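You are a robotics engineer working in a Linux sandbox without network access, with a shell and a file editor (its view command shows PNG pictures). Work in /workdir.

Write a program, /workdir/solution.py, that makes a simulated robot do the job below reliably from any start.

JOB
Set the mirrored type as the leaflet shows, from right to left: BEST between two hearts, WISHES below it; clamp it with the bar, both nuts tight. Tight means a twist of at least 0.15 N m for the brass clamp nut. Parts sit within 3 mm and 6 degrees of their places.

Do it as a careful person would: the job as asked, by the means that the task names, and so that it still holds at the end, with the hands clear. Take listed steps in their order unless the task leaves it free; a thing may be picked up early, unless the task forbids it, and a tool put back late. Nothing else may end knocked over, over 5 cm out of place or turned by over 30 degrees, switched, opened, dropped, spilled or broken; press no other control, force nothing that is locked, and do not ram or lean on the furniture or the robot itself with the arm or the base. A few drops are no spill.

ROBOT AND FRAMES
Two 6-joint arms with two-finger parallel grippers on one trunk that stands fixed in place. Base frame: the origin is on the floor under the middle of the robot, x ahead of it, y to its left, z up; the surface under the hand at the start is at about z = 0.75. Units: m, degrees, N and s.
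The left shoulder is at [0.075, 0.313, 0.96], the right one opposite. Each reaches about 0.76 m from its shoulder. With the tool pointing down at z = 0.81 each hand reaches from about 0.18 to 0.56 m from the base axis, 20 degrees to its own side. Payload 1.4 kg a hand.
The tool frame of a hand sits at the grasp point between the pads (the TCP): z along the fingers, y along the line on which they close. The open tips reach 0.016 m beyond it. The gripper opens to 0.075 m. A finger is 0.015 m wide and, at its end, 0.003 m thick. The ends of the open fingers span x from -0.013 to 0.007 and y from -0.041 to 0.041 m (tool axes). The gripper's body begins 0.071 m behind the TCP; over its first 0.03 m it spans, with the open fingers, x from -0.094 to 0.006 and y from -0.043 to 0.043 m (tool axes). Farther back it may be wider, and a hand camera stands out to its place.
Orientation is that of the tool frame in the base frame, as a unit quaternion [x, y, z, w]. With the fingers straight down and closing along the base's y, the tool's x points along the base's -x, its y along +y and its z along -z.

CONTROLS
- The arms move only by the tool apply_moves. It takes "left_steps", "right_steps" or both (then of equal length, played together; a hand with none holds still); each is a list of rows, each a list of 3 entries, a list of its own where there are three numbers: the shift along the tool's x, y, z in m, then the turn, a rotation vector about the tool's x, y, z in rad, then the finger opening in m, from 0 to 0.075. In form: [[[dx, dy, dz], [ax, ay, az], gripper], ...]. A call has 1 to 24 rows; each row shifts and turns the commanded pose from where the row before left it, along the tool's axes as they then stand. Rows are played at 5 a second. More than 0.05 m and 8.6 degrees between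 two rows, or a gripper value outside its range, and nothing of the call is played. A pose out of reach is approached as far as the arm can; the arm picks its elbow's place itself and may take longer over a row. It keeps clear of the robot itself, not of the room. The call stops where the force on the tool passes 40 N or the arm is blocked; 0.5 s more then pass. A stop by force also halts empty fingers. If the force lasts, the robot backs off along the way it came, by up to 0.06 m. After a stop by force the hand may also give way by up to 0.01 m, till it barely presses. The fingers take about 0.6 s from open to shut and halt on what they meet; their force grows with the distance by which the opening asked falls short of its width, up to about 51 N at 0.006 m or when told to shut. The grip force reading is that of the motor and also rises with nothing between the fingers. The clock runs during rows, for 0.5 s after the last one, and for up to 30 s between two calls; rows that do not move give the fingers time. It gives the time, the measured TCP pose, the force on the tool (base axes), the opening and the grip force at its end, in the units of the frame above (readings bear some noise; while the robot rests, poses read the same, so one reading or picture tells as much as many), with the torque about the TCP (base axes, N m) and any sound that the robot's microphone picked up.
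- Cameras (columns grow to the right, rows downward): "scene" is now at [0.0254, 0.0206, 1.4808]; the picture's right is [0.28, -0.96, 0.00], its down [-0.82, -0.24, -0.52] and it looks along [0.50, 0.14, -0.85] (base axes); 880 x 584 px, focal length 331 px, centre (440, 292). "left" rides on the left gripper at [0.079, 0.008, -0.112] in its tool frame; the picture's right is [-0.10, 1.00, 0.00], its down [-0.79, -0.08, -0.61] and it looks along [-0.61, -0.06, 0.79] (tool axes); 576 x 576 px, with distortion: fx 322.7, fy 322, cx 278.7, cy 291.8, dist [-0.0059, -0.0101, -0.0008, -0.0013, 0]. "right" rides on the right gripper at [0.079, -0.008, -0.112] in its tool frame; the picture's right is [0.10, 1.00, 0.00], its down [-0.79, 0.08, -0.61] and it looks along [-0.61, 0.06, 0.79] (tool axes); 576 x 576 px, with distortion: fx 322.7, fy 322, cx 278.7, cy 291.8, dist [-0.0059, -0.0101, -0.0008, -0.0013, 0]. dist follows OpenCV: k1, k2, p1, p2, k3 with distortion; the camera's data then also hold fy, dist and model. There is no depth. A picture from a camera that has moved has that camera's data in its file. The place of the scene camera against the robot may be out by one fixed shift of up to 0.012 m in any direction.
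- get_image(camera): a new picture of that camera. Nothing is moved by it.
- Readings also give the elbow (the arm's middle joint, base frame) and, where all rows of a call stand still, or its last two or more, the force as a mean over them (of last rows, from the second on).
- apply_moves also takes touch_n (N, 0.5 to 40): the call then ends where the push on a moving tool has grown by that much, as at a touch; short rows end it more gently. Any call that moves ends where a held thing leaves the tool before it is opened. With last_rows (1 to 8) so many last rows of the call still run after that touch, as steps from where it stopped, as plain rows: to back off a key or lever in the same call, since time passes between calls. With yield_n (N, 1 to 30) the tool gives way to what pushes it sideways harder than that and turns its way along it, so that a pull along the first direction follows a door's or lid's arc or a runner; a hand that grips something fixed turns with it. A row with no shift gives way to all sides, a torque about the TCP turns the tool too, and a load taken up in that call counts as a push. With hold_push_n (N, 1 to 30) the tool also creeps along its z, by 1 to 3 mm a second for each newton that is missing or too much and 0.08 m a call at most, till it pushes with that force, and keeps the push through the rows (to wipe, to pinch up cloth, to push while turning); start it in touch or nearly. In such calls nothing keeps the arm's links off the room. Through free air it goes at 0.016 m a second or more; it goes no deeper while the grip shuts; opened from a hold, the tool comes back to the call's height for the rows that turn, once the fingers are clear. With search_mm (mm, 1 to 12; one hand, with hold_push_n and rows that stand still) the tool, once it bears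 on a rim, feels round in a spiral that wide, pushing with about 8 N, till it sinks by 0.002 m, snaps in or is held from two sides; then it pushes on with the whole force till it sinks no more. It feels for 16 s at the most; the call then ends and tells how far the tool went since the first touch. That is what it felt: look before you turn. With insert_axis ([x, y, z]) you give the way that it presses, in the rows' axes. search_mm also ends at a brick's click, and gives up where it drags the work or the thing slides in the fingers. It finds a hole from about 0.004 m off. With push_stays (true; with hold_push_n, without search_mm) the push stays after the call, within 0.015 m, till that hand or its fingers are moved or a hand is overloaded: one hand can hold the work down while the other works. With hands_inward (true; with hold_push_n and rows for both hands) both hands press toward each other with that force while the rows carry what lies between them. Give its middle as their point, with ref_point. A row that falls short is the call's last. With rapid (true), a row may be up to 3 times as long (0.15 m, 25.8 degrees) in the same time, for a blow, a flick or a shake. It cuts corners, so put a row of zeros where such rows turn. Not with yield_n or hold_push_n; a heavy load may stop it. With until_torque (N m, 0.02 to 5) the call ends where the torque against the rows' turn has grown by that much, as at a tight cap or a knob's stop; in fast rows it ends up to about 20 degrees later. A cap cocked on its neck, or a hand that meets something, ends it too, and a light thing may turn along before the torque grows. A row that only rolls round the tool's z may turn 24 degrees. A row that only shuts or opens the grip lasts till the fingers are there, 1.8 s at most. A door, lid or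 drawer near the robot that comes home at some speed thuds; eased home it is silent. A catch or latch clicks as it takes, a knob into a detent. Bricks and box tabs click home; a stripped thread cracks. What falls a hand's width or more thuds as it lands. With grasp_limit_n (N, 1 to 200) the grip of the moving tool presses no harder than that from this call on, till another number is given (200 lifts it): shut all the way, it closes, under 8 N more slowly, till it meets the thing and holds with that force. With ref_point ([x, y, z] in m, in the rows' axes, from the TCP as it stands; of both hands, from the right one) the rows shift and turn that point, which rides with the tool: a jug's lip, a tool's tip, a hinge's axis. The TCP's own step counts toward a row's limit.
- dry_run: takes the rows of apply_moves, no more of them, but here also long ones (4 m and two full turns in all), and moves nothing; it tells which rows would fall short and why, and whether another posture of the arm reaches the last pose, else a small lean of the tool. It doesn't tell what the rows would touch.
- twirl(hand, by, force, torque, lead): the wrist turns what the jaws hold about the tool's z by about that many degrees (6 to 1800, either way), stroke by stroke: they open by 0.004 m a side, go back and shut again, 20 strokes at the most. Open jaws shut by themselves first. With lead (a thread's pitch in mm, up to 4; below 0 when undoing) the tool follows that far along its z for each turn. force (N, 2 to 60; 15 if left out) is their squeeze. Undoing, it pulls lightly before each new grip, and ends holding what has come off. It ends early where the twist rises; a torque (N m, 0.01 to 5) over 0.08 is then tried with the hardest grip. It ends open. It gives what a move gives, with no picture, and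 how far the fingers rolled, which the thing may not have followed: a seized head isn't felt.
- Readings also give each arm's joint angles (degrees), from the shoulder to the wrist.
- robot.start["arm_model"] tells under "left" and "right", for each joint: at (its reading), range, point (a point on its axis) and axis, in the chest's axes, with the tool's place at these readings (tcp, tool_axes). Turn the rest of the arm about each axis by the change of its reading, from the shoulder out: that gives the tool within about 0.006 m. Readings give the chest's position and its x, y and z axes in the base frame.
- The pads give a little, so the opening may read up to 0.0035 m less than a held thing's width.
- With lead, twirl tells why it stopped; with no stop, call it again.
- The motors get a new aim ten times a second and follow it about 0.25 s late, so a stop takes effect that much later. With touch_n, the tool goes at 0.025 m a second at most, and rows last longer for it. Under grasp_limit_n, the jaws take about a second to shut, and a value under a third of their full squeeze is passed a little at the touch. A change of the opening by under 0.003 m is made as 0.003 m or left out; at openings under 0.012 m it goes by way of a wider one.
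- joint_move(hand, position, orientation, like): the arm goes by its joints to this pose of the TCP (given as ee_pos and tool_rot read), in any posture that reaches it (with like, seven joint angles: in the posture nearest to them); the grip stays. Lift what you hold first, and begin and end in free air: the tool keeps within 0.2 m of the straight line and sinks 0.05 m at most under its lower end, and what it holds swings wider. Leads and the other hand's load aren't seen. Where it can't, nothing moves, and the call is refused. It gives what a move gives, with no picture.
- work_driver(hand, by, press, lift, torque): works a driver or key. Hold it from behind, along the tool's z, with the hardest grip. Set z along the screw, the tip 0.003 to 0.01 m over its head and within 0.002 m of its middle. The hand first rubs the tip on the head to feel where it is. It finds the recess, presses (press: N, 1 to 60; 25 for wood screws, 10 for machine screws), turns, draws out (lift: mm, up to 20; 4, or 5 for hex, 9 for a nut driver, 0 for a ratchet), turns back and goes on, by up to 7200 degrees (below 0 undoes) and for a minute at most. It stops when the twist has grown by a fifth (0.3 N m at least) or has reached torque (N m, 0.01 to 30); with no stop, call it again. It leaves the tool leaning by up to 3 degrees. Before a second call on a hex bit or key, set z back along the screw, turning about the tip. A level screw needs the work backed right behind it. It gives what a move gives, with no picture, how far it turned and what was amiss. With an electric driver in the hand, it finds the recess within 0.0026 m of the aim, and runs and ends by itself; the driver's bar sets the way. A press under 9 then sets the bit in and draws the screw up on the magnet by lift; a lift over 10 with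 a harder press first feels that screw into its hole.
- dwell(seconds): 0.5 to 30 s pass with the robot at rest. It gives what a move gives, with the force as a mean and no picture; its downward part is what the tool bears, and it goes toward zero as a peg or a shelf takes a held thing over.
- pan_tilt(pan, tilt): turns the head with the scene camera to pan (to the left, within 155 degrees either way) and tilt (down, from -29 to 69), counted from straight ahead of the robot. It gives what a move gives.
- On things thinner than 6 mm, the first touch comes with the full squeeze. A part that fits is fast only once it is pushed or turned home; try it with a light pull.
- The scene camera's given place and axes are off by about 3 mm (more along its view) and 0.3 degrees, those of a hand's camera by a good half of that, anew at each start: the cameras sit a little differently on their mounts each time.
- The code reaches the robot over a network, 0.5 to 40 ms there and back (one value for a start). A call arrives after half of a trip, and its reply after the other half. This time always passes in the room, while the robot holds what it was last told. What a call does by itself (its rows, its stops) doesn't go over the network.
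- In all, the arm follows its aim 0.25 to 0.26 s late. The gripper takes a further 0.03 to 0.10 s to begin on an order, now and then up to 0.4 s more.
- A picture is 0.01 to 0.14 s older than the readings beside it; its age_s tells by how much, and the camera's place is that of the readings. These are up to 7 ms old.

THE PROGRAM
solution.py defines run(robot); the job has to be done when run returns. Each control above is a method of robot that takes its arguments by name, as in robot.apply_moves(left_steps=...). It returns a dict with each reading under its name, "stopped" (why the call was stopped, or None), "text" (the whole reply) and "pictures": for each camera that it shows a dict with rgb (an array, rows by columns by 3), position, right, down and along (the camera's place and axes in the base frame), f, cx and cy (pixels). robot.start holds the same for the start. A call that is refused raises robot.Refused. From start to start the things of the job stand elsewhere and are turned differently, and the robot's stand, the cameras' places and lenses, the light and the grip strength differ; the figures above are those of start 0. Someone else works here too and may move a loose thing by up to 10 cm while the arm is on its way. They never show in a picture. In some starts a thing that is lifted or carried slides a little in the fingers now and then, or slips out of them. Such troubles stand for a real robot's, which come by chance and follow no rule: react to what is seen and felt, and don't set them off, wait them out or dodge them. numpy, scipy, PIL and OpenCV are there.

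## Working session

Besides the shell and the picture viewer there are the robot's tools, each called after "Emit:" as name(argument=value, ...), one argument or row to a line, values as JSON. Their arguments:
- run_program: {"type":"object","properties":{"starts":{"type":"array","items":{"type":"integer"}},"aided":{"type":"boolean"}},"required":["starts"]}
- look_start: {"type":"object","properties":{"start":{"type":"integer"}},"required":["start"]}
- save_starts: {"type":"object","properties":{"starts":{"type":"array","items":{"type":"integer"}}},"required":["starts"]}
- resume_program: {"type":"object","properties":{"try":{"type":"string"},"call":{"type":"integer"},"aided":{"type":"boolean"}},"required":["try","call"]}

Start 0 reads:
clock: 0.0
left_ee_pos: [0.2382, 0.4912, 0.9987]
left_tool_rot: [0.0, 1.0, 0.01, 0.001]
left_ft_force: [0.6, 0.0, -0.1]
left_ft_torque: [0.01, 0.02, 0.01]
left_finger_gap: 0.075
left_gripper_force: 0.1
left_joint angles: [-40.3, 3.9, 0.0, 96.3, 79.0, 90.7, -40.4]
left_elbow: [0.089, 0.3249, 1.223]
right_ee_pos: [0.2839, -0.4337, 1.0207]
right_tool_rot: [0.002, 1.0, -0.01, 0.003]
right_ft_force: [0.2, -0.6, 0.3]
right_ft_torque: [-0.02, -0.02, -0.02]
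right_finger_gap: 0.075
right_gripper_force: 0.0
right_joint angles: [-26.1, 5.9, 0.0, 89.1, 84.3, 90.8, -25.9]
right_elbow: [0.102, -0.3211, 1.2229]
chest position: [-0.0001, -0.0001, 0.9601]
chest axes: [[1.0, -0.0002, 0.0], [0.0002, 1.0, 0.0], [0.0, 0.0, 1.0]]
head pan, tilt: [16.1, 58.7]
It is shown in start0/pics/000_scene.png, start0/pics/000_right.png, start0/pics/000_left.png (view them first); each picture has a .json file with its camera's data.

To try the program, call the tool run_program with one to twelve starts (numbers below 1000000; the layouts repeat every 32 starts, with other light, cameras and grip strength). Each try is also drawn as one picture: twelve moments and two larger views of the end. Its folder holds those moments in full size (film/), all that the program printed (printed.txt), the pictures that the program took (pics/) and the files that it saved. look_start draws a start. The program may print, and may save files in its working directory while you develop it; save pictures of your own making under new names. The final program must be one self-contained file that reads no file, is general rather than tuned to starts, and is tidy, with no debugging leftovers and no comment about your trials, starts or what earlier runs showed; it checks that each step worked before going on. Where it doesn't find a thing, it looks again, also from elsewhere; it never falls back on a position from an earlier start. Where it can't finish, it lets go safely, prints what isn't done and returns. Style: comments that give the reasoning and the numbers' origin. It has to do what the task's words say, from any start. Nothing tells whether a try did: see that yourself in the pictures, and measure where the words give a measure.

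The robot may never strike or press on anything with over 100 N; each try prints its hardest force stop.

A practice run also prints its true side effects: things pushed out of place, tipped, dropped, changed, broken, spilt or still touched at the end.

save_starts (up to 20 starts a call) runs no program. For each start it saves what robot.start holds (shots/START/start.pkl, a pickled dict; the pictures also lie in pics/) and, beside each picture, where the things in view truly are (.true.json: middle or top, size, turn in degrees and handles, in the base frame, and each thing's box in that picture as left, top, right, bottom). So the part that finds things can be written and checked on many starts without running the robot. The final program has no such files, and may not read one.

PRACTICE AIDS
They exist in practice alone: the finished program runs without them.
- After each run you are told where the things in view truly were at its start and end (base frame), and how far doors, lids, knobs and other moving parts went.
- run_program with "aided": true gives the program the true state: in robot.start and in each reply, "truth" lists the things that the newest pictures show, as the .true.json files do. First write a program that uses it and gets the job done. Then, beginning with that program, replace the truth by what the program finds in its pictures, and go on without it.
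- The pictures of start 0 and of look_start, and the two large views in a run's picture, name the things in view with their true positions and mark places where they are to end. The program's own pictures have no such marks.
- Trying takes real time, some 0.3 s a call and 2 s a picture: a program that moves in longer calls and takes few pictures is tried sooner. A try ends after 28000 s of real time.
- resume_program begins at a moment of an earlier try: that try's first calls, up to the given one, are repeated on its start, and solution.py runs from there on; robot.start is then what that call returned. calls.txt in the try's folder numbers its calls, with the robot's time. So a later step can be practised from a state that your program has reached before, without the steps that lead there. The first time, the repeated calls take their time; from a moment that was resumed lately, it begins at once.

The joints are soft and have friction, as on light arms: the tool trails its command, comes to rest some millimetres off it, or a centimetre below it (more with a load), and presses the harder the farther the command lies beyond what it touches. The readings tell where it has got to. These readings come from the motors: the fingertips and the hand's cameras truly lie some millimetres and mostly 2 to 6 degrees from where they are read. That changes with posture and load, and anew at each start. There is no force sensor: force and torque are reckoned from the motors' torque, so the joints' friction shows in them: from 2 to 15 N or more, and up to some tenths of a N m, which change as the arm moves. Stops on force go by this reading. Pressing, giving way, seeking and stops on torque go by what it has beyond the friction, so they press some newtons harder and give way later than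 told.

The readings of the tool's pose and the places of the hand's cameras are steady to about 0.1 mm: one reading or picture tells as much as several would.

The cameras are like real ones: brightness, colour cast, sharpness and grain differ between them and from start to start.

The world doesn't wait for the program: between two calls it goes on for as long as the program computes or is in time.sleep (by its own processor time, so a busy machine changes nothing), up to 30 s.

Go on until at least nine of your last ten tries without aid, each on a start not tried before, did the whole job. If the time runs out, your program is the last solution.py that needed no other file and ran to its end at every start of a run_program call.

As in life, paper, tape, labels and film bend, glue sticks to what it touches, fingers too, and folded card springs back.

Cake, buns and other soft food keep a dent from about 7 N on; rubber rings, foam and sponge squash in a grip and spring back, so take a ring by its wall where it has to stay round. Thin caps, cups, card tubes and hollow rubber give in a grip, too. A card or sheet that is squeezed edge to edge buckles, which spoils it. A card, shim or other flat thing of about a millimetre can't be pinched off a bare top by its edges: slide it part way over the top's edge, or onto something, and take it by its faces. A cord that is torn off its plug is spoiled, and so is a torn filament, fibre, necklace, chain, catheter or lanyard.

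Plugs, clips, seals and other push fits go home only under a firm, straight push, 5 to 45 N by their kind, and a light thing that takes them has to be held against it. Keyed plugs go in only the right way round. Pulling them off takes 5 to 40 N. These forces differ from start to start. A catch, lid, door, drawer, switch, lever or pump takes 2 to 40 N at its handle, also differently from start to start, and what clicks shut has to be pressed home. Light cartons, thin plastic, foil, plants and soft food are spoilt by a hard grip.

```bash
cd /workdir; ls -laR . | head -50; cat start0/pics/*.json; nproc; free -g; python3 -V
```

```text
.:
total 16
drwxr-xr-x  4 agent agent 4096 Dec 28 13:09 .
drwxr-xr-x 22 root  root  4096 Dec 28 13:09 ..
drwxr-xr-x  2 agent agent 4096 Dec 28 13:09 pics
drwxr-xr-x  3 agent agent 4096 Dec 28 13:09 start0

./pics:
total 8
drwxr-xr-x 2 agent agent 4096 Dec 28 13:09 .
drwxr-xr-x 4 agent agent 4096 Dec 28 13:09 ..

./start0:
total 12
drwxr-xr-x 3 agent agent 4096 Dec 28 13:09 .
drwxr-xr-x 4 agent agent 4096 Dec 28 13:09 ..
drwxr-xr-x 2 agent agent 4096 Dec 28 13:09 pics

./start0/pics:
total 1708
drwxr-xr-x 2 agent agent   4096 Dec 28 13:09 .
drwxr-xr-x 3 agent agent   4096 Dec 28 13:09 ..
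-rw-r--r-- 1 agent agent    279 Jan  1  1970 000_left.json
-rw-r--r-- 1 agent agent 437003 Jan  1  1970 000_left.png
-rw-r--r-- 1 agent agent    281 Jan  1  1970 000_right.json
-rw-r--r-- 1 agent agent 367049 Jan  1  1970 000_right.png
-rw-r--r-- 1 agent agent    197 Jan  1  1970 000_scene.json
-rw-r--r-- 1 agent agent 919186 Jan  1  1970 000_scene.png
{"position": [0.1591, 0.4962, 1.1099], "right": [0.0978, 0.995, 0.0185], "down": [0.7847, -0.0885, 0.6135], "along": [0.6121, -0.0455, -0.7895], "f": 322.7, "cx": 278.7, "cy": 291.8, "fy": 322.0, "dist": [-0.0059, -0.0101, -0.0008, -0.0013, 0], "model": "radial", "age_s": 0.027}{"position": [0.2031, -0.4393, 1.1323], "right": [-0.0938, 0.9954, -0.0195], "down": [0.7833, 0.0858, 0.6157], "along": [0.6145, 0.0424, -0.7877], "f": 322.7, "cx": 278.7, "cy": 291.8, "fy": 322.0, "dist": [-0.0059, -0.0101, -0.0008, -0.0013, 0], "model": "radial", "age_s": 0.026}{"position": [0.0254, 0.0206, 1.4808], "right": [0.2766, -0.961, 0.0], "down": [-0.8212, -0.2363, -0.5195], "along": [0.4992, 0.1437, -0.8545], "f": 330.7, "cx": 440.0, "cy": 292.0, "age_s": 0.034}2
               total        used        free      shared  buff/cache   available
Mem:               3           0           3           0           0           3
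Swap:              0           0           0
Python 3.13.15
```

View /workdir/start0/pics/000_scene.png

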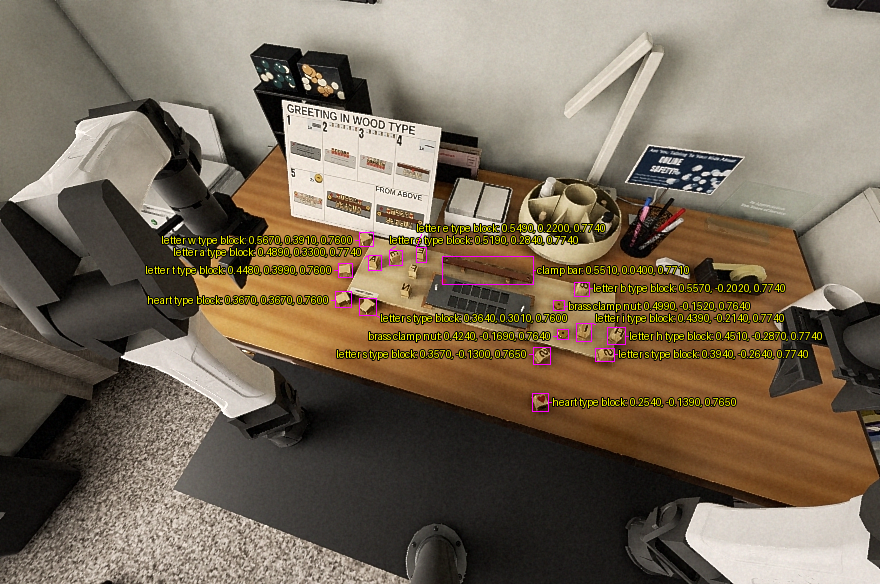

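View /workdir/start0/pics/000_right.png

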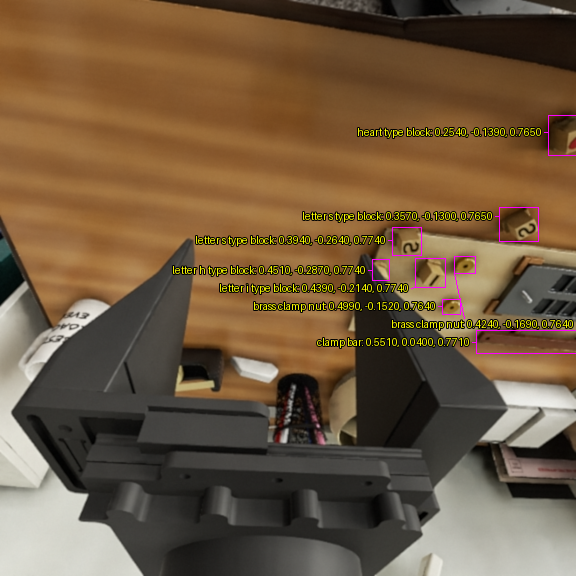

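View /workdir/start0/pics/000_left.png

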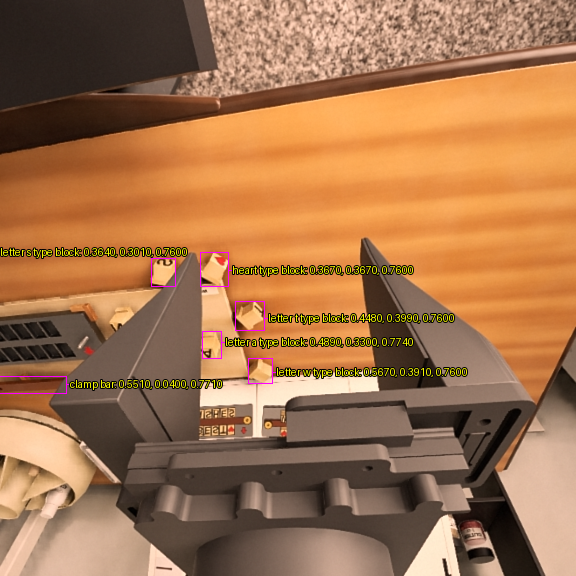

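Emit:
save_starts(
  starts=[0,1,2,3,4,5,6,7,8,9,10,11,12,13,14,15,16,17,18,19],
)

```text
shots/0: start.pkl, pics/000_scene.true.json, pics/000_right.true.json, pics/000_left.true.json
shots/1: start.pkl, pics/000_scene.true.json, pics/000_right.true.json, pics/000_left.true.json
shots/2: start.pkl, pics/000_scene.true.json, pics/000_right.true.json, pics/000_left.true.json
shots/3: start.pkl, pics/000_scene.true.json, pics/000_right.true.json, pics/000_left.true.json
shots/4: start.pkl, pics/000_scene.true.json, pics/000_right.true.json, pics/000_left.true.json
shots/5: start.pkl, pics/000_scene.true.json, pics/000_right.true.json, pics/000_left.true.json
shots/6: start.pkl, pics/000_scene.true.json, pics/000_right.true.json, pics/000_left.true.json
shots/7: start.pkl, pics/000_scene.true.json, pics/000_right.true.json, pics/000_left.true.json
shots/8: start.pkl, pics/000_scene.true.json, pics/000_right.true.json, pics/000_left.true.json
shots/9: start.pkl, pics/000_scene.true.json, pics/000_right.true.json, pics/000_left.true.json
shots/10: start.pkl, pics/000_scene.true.json, pics/000_right.true.json, pics/000_left.true.json
shots/11: start.pkl, pics/000_scene.true.json, pics/000_right.true.json, pics/000_left.true.json
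shots/12: start.pkl, pics/000_scene.true.json, pics/000_right.true.json, pics/000_left.true.json
shots/13: start.pkl, pics/000_scene.true.json, pics/000_right.true.json, pics/000_left.true.json
shots/14: start.pkl, pics/000_scene.true.json, pics/000_right.true.json, pics/000_left.true.json
shots/15: start.pkl, pics/000_scene.true.json, pics/000_right.true.json, pics/000_left.true.json
shots/16: start.pkl, pics/000_scene.true.json, pics/000_right.true.json, pics/000_left.true.json
shots/17: start.pkl, pics/000_scene.true.json, pics/000_right.true.json, pics/000_left.true.json
shots/18: start.pkl, pics/000_scene.true.json, pics/000_right.true.json, pics/000_left.true.json
shots/19: start.pkl, pics/000_scene.true.json, pics/000_right.true.json, pics/000_left.true.json
```

Emit:
look_start(
  start=1,
)

```text
clock: 0.0
left_ee_pos: [0.33, 0.216, 0.9751]
left_tool_rot: [0.0, 1.0, -0.003, -0.001]
left_ft_force: [-1.3, 0.1, -1.0]
left_ft_torque: [0.0, 0.04, 0.02]
left_finger_gap: 0.075
left_gripper_force: 0.0
left_joint angles: [14.8, 11.6, 0.0, 92.9, 75.5, 89.7, 14.8]
left_elbow: [0.1311, 0.2811, 1.2192]
right_ee_pos: [0.2868, -0.4293, 0.9723]
right_tool_rot: [0.002, 1.0, -0.005, -0.002]
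right_ft_force: [0.0, 0.2, -0.3]
right_ft_torque: [-0.02, -0.01, -0.02]
right_finger_gap: 0.075
right_gripper_force: 0.0
right_joint angles: [-25.3, 6.1, 0.0, 100.0, 73.9, 90.6, -25.1]
right_elbow: [0.1032, -0.3201, 1.223]
chest position: [-0.0001, -0.0001, 0.96]
chest axes: [[1.0, 0.0, 0.0], [0.0, 1.0, 0.0], [0.0, 0.0, 1.0]]
head pan, tilt: [2.5, 60.6]
pictures: runs/002_start1/pics/000_scene.png, runs/002_start1/pics/000_right.png, runs/002_start1/pics/000_left.png
```

Emit:
save_starts(
  starts=[20,21,22,23,24,25,26,27,28,29,30,31],
)

```text
shots/20: start.pkl, pics/000_scene.true.json, pics/000_right.true.json, pics/000_left.true.json
shots/21: start.pkl, pics/000_scene.true.json, pics/000_right.true.json, pics/000_left.true.json
shots/22: start.pkl, pics/000_scene.true.json, pics/000_right.true.json, pics/000_left.true.json
shots/23: start.pkl, pics/000_scene.true.json, pics/000_right.true.json, pics/000_left.true.json
shots/24: start.pkl, pics/000_scene.true.json, pics/000_right.true.json, pics/000_left.true.json
shots/25: start.pkl, pics/000_scene.true.json, pics/000_right.true.json, pics/000_left.true.json
shots/26: start.pkl, pics/000_scene.true.json, pics/000_right.true.json, pics/000_left.true.json
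shots/27: start.pkl, pics/000_scene.true.json, pics/000_right.true.json, pics/000_left.true.json
shots/28: start.pkl, pics/000_scene.true.json, pics/000_right.true.json, pics/000_left.true.json
shots/29: start.pkl, pics/000_scene.true.json, pics/000_right.true.json, pics/000_left.true.json
shots/30: start.pkl, pics/000_scene.true.json, pics/000_right.true.json, pics/000_left.true.json
shots/31: start.pkl, pics/000_scene.true.json, pics/000_right.true.json, pics/000_left.true.json
```

```bash
cd /workdir; ls shots/0 shots/0/pics; cat shots/0/pics/000_scene.true.json; python3 -c "
import pickle
d=pickle.load(open('shots/0/start.pkl','rb'))
for k,v in d.items():
    if k=='pictures':
        for c,p in v.items(): print(c,{a:(b.shape if a=='rgb' else b) for a,b in p.items()})
    else: print(k,repr(v))
"; pip list 2>/dev/null
```

```text
shots/0:
pics
start.pkl

shots/0/pics:
000_left.json
000_left.png
000_left.true.json
000_right.json
000_right.png
000_right.true.json
000_scene.json
000_scene.png
000_scene.true.json
{"time_s": 0.0, "things": [{"name": "heart type block", "centre": [0.367, 0.367, 0.76], "size": [0.02, 0.03, 0.03], "yaw": 137.0, "tilt": 90, "foot_top_z": [0.75, 0.77], "box": [335, 291, 351, 307]}, {"name": "letter b type block", "centre": [0.557, -0.202, 0.774], "size": [0.02, 0.03, 0.03], "yaw": 0.0, "tilt": 0, "foot_top_z": [0.759, 0.789], "box": [574, 282, 589, 296]}, {"name": "letter e type block", "centre": [0.519, 0.284, 0.774], "size": [0.02, 0.03, 0.03], "yaw": 43.0, "tilt": 0, "foot_top_z": [0.759, 0.789], "box": [389, 250, 402, 265]}, {"name": "letter s type block", "centre": [0.357, -0.13, 0.765], "size": [0.02, 0.03, 0.03], "yaw": -133.0, "tilt": 0, "foot_top_z": [0.75, 0.78], "box": [533, 347, 550, 364]}, {"name": "letter t type block", "centre":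 [0.448, 0.399, 0.76], "size": [0.02, 0.03, 0.03], "yaw": -176.0, "tilt": 90, "foot_top_z": [0.75, 0.77], "box": [338, 263, 352, 277]}, {"name": "heart type block", "centre": [0.254, -0.139, 0.765], "size": [0.02, 0.03, 0.03], "yaw": -60.0, "tilt": 0, "foot_top_z": [0.75, 0.78], "box": [532, 393, 548, 411]}, {"name": "letter w type block", "centre": [0.567, 0.391, 0.76], "size": [0.02, 0.03, 0.03], "yaw": 109.0, "tilt": 90, "foot_top_z": [0.75, 0.77], "box": [359, 232, 373, 246]}, {"name": "letter i type block", "centre": [0.439, -0.214, 0.774], "size": [0.02, 0.03, 0.03], "yaw": -100.0, "tilt": 0, "foot_top_z": [0.759, 0.789], "box": [576, 323, 591, 341]}, {"name": "letter s type block", "centre": [0.394, -0.264, 0.774], "size": [0.02, 0.03, 0.03], "yaw": 16.0, "tilt": 0, "foot_top_z": [0.759, 0.789], "box": [595, 348, 614, 361]}, {"name": "letter h type block", "centre": [0.451, -0.287, 0.774], "size": [0.02, 0.03, 0.03], "yaw": 69.0, "tilt": 0, "foot_top_z": [0.759, 0.789], "box": [607, 327, 625, 344]}, {"name": "letter e type block", "centre": [0.549, 0.22, 0.774], "size": [0.02, 0.03, 0.03], "yaw": -90.0, "tilt": 0, "foot_top_z": [0.759, 0.789], "box": [416, 247, 426, 262]}, {"name": "letter s type block", "centre": [0.364, 0.301, 0.76], "size": [0.02, 0.03, 0.03], "yaw": -14.0, "tilt": 90, "foot_top_z": [0.75, 0.77], "box": [359, 298, 376, 315]}, {"name": "clamp bar", "centre": [0.551, 0.04, 0.771], "size": [0.24, 0.02, 0.008], "yaw": -90.0, "tilt": 0, "foot_top_z": [0.767, 0.775], "box": [442, 256, 533, 284]}, {"name": "brass clamp nut", "centre": [0.499, -0.152, 0.764], "size": [0.024, 0.024, 0.01], "yaw": 17.0, "tilt": 0, "foot_top_z": [0.759, 0.769], "box": [553, 300, 564, 310]}, {"name": "brass clamp nut", "centre": [0.424, -0.169, 0.764], "size": [0.024, 0.024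, 0.01], "yaw": -164.0, "tilt": 0, "foot_top_z": [0.759, 0.769], "box": [557, 329, 568, 339]}, {"name": "letter a type block", "centre": [0.489, 0.33, 0.774], "size": [0.02, 0.03, 0.03], "yaw": -90.0, "tilt": 0, "foot_top_z": [0.759, 0.789], "box": [368, 255, 381, 270]}]}stopped None
text 'clock: 0.0\nleft_ee_pos: [0.2382, 0.4912, 0.9987]\nleft_tool_rot: [0.0, 1.0, 0.01, 0.001]\nleft_ft_force: [0.6, 0.0, -0.1]\nleft_ft_torque: [0.01, 0.02, 0.01]\nleft_finger_gap: 0.075\nleft_gripper_force: 0.1\nleft_joint angles: [-40.3, 3.9, 0.0, 96.3, 79.0, 90.7, -40.4]\nleft_elbow: [0.089, 0.3249, 1.223]\nright_ee_pos: [0.2839, -0.4337, 1.0207]\nright_tool_rot: [0.002, 1.0, -0.01, 0.003]\nright_ft_force: [0.2, -0.6, 0.3]\nright_ft_torque: [-0.02, -0.02, -0.02]\nright_finger_gap: 0.075\nright_gripper_force: 0.0\nright_joint angles: [-26.1, 5.9, 0.0, 89.1, 84.3, 90.8, -25.9]\nright_elbow: [0.102, -0.3211, 1.2229]\nchest position: [-0.0001, -0.0001, 0.9601]\nchest axes: [[1.0, -0.0002, 0.0], [0.0002, 1.0, 0.0], [0.0, 0.0, 1.0]]\nhead pan, tilt: [16.1, 58.7]'
clock 0.0
left_ee_pos [0.2382, 0.4912, 0.9987]
left_tool_rot [0.0, 1.0, 0.01, 0.001]
left_ft_force [0.6, 0.0, -0.1]
left_ft_torque [0.01, 0.02, 0.01]
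left_finger_gap 0.075
left_gripper_force 0.1
left_joint angles [-40.3, 3.9, 0.0, 96.3, 79.0, 90.7, -40.4]
left_elbow [0.089, 0.3249, 1.223]
right_ee_pos [0.2839, -0.4337, 1.0207]
right_tool_rot [0.002, 1.0, -0.01, 0.003]
right_ft_force [0.2, -0.6, 0.3]
right_ft_torque [-0.02, -0.02, -0.02]
right_finger_gap 0.075
right_gripper_force 0.0
right_joint angles [-26.1, 5.9, 0.0, 89.1, 84.3, 90.8, -25.9]
right_elbow [0.102, -0.3211, 1.2229]
chest position [-0.0001, -0.0001, 0.9601]
chest axes [[1.0, -0.0002, 0.0], [0.0002, 1.0, 0.0], [0.0, 0.0, 1.0]]
head pan, tilt [16.1, 58.7]
scene {'position': array([0.0254, 0.0206, 1.4808]), 'right': array([ 0.2766, -0.961 ,  0.    ]), 'down': array([-0.8212, -0.2363, -0.5195]), 'along': array([ 0.4992,  0.1437, -0.8545]), 'f': 330.7, 'cx': 440.0, 'cy': 292.0, 'age_s': 0.034, 'rgb': (584, 880, 3)}
right {'position': array([ 0.2031, -0.4393,  1.1323]), 'right': array([-0.0938,  0.9954, -0.0195]), 'down': array([0.7833, 0.0858, 0.6157]), 'along': array([ 0.6145,  0.0424, -0.7877]), 'f': 322.7, 'cx': 278.7, 'cy': 291.8, 'fy': 322.0, 'dist': array([-0.0059, -0.0101, -0.0008, -0.0013,  0.    ]), 'model': 'radial', 'age_s': 0.026, 'rgb': (576, 576, 3)}
left {'position': array([0.1591, 0.4962, 1.1099]), 'right': array([0.0978, 0.995 , 0.0185]), 'down': array([ 0.7847, -0.0885,  0.6135]), 'along': array([ 0.6121, -0.0455, -0.7895]), 'f': 322.7, 'cx': 278.7, 'cy': 291.8, 'fy': 322.0, 'dist': array([-0.0059, -0.0101, -0.0008, -0.0013,  0.    ]), 'model': 'radial', 'age_s': 0.027, 'rgb': (576, 576, 3)}
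arm_model {'left': {'at': [-40.34, 3.92, 0.0, 96.28, 79.01, 90.72, -40.36], 'range': [[-148.0, 173.0], [-88.0, 118.0], [0.0, 0.0], [2.0, 175.0], [-88.0, 88.0], [2.0, 178.0], [-118.0, 118.0]], 'point': [[0.06, 0.3, -0.0409], [0.0753, 0.3129, 0.0], [0.0753, 0.3129, 0.0], [0.089, 0.3246, 0.2634], [0.2809, 0.4876, 0.2791], [0.3118, 0.5138, 0.2056], [0.2818, 0.4889, 0.1698]], 'axis': [[0.0, 0.0, -1.0], [-0.6473, 0.7622, 0.0], [0.0, 0.0, 0.0], [-0.6473, 0.7622, 0.0], [-0.6473, 0.7622, 0.0], [0.7621, 0.6473, 0.0138], [-0.0024, -0.0184, 0.9998]], 'slides': [False, False, False, False, False, False, False], 'tcp': [0.2381, 0.4913, 0.0387], 'tool_axes': [[-1.0, 0.0003, -0.0024], [0.0002, 0.9998, 0.0184], [0.0024, 0.0184, -0.9998]]}, 'right': {'at': [-26.1, 5.89, 0.0, 89.09, 84.27, 90.82, -25.89], 'range': [[-148.0, 173.0], [-88.0, 118.0], [0.0, 0.0], [2.0, 175.0], [-88.0, 88.0], [2.0, 178.0], [-118.0, 118.0]], 'point': [[0.06, -0.3, -0.0409], [0.078, -0.3088, 0.0], [0.078, -0.3088, 0.0], [0.1023, -0.3207, 0.2626], [0.3262, -0.4304, 0.3011], [0.3625, -0.4482, 0.2277], [0.3272, -0.4315, 0.1918]], 'axis': [[0.0, 0.0, 1.0], [0.44, 0.898, 0.0], [0.0, 0.0, 0.0], [0.44, 0.898, 0.0], [0.44, 0.898, 0.0], [-0.8979, 0.4399, -0.0132], [0.0056, -0.0186, -0.9998]], 'slides': [False, False, False, False, False, False, False], 'tcp': [0.2839, -0.4338, 0.0606], 'tool_axes': [[-1.0, 0.0037, -0.0056], [0.0038, 0.9998, -0.0186], [0.0056, -0.0186, -0.9998]]}}
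```

View /workdir/runs/002_start1/pics/000_scene.png

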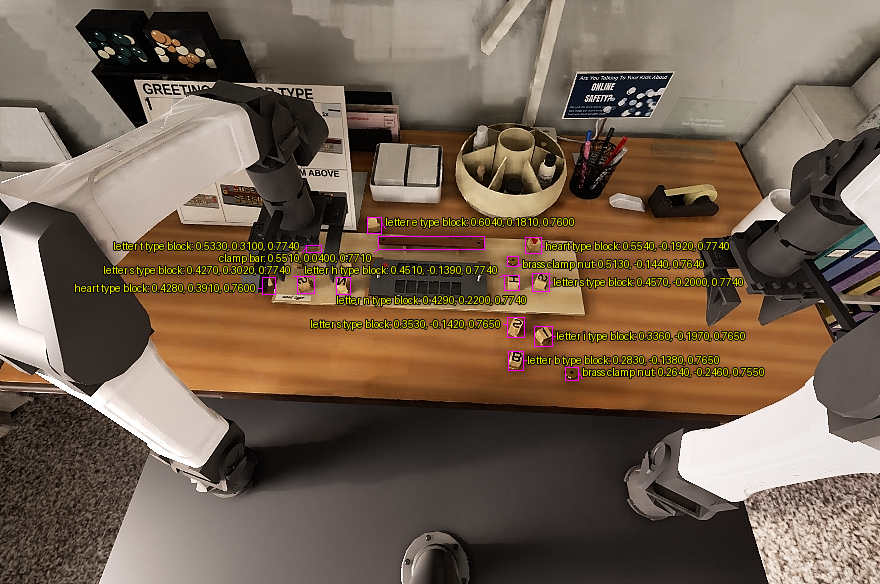

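```bash
cd /workdir; cat > survey.py <<'E'
import json,glob
for s in range(32):
    T={}
    for c in ['scene','left','right']:
        for t in json.load(open(f'shots/{s}/pics/000_{c}.true.json'))['things']:
            T[(t['name'],tuple(t['centre']))]=t
    print('--',s,len(T))
    print('  '+'; '.join(f"{t['name'].replace(' type block','').replace('letter ','').replace('brass clamp ','')} {t['centre'][0]:.3f},{t['centre'][1]:.3f},{t['centre'][2]:.3f} y{t['yaw']:.0f}{' T%d'%t['tilt'] if t['tilt'] else ''}" for t in T.values()))
E
python3 survey.py; python3 -c "
import cv2
im=cv2.imread('shots/0/pics/000_scene.png')
cv2.imwrite('/tmp/a.png',cv2.resize(im[90:250,270:460],None,fx=6,fy=6,interpolation=cv2.INTER_CUBIC))
cv2.imwrite('/tmp/b.png',cv2.resize(im[220:420,320:640],None,fx=4,fy=4,interpolation=cv2.INTER_CUBIC))
"; python3 -c "import cv2,scipy,numpy;print(cv2.__version__,scipy.__version__,numpy.__version__)"; python3 -c "import torch" ; python3 -c "import sklearn"; python3 -c "import matplotlib"; which gcc g++; fc-list | head
```

```text
-- 0 16
  heart 0.367,0.367,0.760 y137 T90; b 0.557,-0.202,0.774 y0; e 0.519,0.284,0.774 y43; s 0.357,-0.130,0.765 y-133; t 0.448,0.399,0.760 y-176 T90; heart 0.254,-0.139,0.765 y-60; w 0.567,0.391,0.760 y109 T90; i 0.439,-0.214,0.774 y-100; s 0.394,-0.264,0.774 y16; h 0.451,-0.287,0.774 y69; e 0.549,0.220,0.774 y-90; s 0.364,0.301,0.760 y-14 T90; clamp bar 0.551,0.040,0.771 y-90; nut 0.499,-0.152,0.764 y17; nut 0.424,-0.169,0.764 y-164; a 0.489,0.330,0.774 y-90
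-- 1 16
  heart 0.428,0.391,0.760 y-54 T90; b 0.283,-0.138,0.765 y76; e 0.478,0.399,0.760 y-45 T90; s 0.457,-0.200,0.774 y-20; t 0.533,0.310,0.774 y25; heart 0.554,-0.192,0.774 y18; w 0.540,0.396,0.760 y-19 T90; i 0.336,-0.197,0.765 y-63; s 0.353,-0.142,0.765 y65; h 0.451,-0.139,0.774 y180; e 0.604,0.181,0.760 y-120 T90; s 0.427,0.302,0.774 y22; clamp bar 0.551,0.040,0.771 y-90; nut 0.513,-0.144,0.764 y-68; nut 0.264,-0.246,0.755 y-175; n 0.429,0.220,0.774 y-90
-- 2 16
  heart 0.422,0.283,0.774 y77; b 0.349,-0.221,0.765 y-31; e 0.355,0.216,0.760 y157 T90; s 0.535,-0.185,0.774 y26; t 0.552,0.247,0.774 y170; heart 0.537,-0.264,0.774 y47; w 0.501,0.396,0.760 y60 T90; i 0.252,-0.128,0.765 y14; s 0.386,-0.317,0.760 y-157 T90; h 0.465,-0.320,0.760 y-63 T90; e 0.565,0.327,0.774 y-6; s 0.357,0.383,0.764 y61 T100; clamp bar 0.551,0.040,0.771 y-90; nut 0.419,-0.187,0.764 y-41; nut 0.378,-0.122,0.762 y90 T90; n 0.429,0.220,0.774 y-90
-- 3 16
  heart 0.479,0.275,0.774 y-90; b 0.449,-0.174,0.774 y-165; e 0.591,0.349,0.774 y-79; s 0.506,-0.249,0.774 y-98; t 0.670,0.082,0.760 y-80 T90; heart 0.358,-0.132,0.765 y86; i 0.519,-0.203,0.774 y33; s 0.518,-0.302,0.770 y-28 T23; h 0.572,-0.309,0.769 y-136 T16; e 0.451,0.320,0.774 y33; s 0.441,0.368,0.774 y-176; clamp bar 0.601,0.040,0.771 y-90; nut 0.351,-0.213,0.755 y-132; nut 0.460,-0.221,0.764 y24; n 0.479,0.220,0.774 y-90; steel type chase 0.505,0.040,0.775 y-90
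-- 4 16
  heart 0.413,0.298,0.760 y-36 T90; b 0.605,-0.307,0.765 y-83; e 0.568,0.397,0.760 y-104 T90; s 0.520,-0.196,0.774 y80; t 0.454,0.382,0.770 y9 T25; heart 0.510,-0.307,0.769 y-19 T22; i 0.408,-0.133,0.760 y-175 T90; s 0.567,-0.202,0.774 y12; h 0.386,-0.218,0.765 y64; clamp bar 0.601,0.040,0.771 y-90; nut 0.470,-0.274,0.764 y-178; nut 0.312,-0.200,0.755 y158; n 0.479,0.220,0.774 y-90; steel type chase 0.505,0.040,0.775 y-90; f 0.539,0.220,0.774 y-90; wood type board 0.535,0.040,0.758 y-90
-- 5 16
  b 0.373,-0.139,0.769 y-105 T22; s 0.490,-0.162,0.774 y176; heart 0.489,-0.309,0.765 y47; w 0.515,0.399,0.760 y-58 T90; i 0.395,-0.271,0.774 y119; s 0.314,-0.134,0.765 y83; h 0.455,-0.255,0.774 y0; e 0.549,0.220,0.774 y-90; s 0.392,0.305,0.774 y-114; clamp bar 0.551,0.040,0.771 y-90; nut 0.553,-0.305,0.755 y176; nut 0.503,-0.223,0.764 y52; n 0.429,0.220,0.774 y-90; steel type chase 0.455,0.040,0.775 y-90; f 0.489,0.220,0.774 y-90; wood type board 0.485,0.040,0.758 y-90
-- 6 16
  heart 0.393,0.268,0.774 y-42; e 0.537,0.273,0.774 y-175; s 0.421,-0.147,0.774 y-140; t 0.507,0.383,0.770 y139 T22; heart 0.479,-0.253,0.774 y-176; w 0.402,0.416,0.764 y9 T100; i 0.372,-0.284,0.769 y-114 T21; s 0.489,-0.140,0.774 y-90; h 0.335,-0.193,0.765 y91; e 0.549,0.220,0.774 y-90; s 0.480,0.265,0.774 y-100; clamp bar 0.551,0.040,0.771 y-90; nut 0.416,-0.238,0.764 y100; nut 0.477,-0.308,0.755 y-27; steel type chase 0.455,0.040,0.775 y-90; wood type board 0.485,0.040,0.758 y-90
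-- 7 16
  heart 0.436,0.352,0.774 y5; b 0.404,-0.279,0.774 y-79; e 0.519,0.408,0.764 y-164 T100; s 0.516,-0.155,0.774 y115; t 0.558,0.279,0.774 y85; heart 0.375,-0.197,0.770 y113 T27; w 0.488,0.261,0.774 y-93; i 0.228,-0.132,0.765 y-160; s 0.409,-0.124,0.774 y-153; h 0.545,-0.215,0.774 y138; e 0.532,0.232,0.774 y88; s 0.363,0.334,0.760 y-21 T90; clamp bar 0.551,0.040,0.771 y-90; nut 0.452,-0.310,0.755 y107; nut 0.511,-0.288,0.764 y-49; a 0.489,0.330,0.774 y-90
-- 8 16
4.12.0 1.16.1 2.3.5Traceback (most recent call last):
  File "/workdir/survey.py", line 8, in <module>
    print('  '+'; '.join(f"{t['name'].replace(' type block','').replace('letter ','').replace('brass clamp ','')} {t['centre'][0]:.3f},{t['centre'][1]:.3f},{t['centre'][2]:.3f} y{t['yaw']:.0f}{' T%d'%t['tilt'] if t['tilt'] else ''}" for t in T.values()))
               ~~~~~~~~~^^^^^^^^^^^^^^^^^^^^^^^^^^^^^^^^^^^^^^^^^^^^^^^^^^^^^^^^^^^^^^^^^^^^^^^^^^^^^^^^^^^^^^^^^^^^^^^^^^^^^^^^^^^^^^^^^^^^^^^^^^^^^^^^^^^^^^^^^^^^^^^^^^^^^^^^^^^^^^^^^^^^^^^^^^^^^^^^^^^^^^^^^^^^^^^^^^^^^^^^^^^^^^^^^^^^^^^^^^^^^^^^^^^^^
  File "/workdir/survey.py", line 8, in <genexpr>
    print('  '+'; '.join(f"{t['name'].replace(' type block','').replace('letter ','').replace('brass clamp ','')} {t['centre'][0]:.3f},{t['centre'][1]:.3f},{t['centre'][2]:.3f} y{t['yaw']:.0f}{' T%d'%t['tilt'] if t['tilt'] else ''}" for t in T.values()))
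                                                                                                                                                                                   ~^^^^^^^
KeyError: 'yaw'
Traceback (most recent call last):
  File "<string>", line 1, in <module>
    import torch
ModuleNotFoundError: No module named 'torch'
Traceback (most recent call last):
  File "<string>", line 1, in <module>
    import sklearn
ModuleNotFoundError: No module named 'sklearn'
Traceback (most recent call last):
  File "<string>", line 1, in <module>
    import matplotlib
ModuleNotFoundError: No module named 'matplotlib'
which: no gcc in (/usr/local/sbin:/usr/local/bin:/usr/sbin:/usr/bin:/sbin:/bin)
which: no g++ in (/usr/local/sbin:/usr/local/bin:/usr/sbin:/usr/bin:/sbin:/bin)
bash: fc-list: command not found
```

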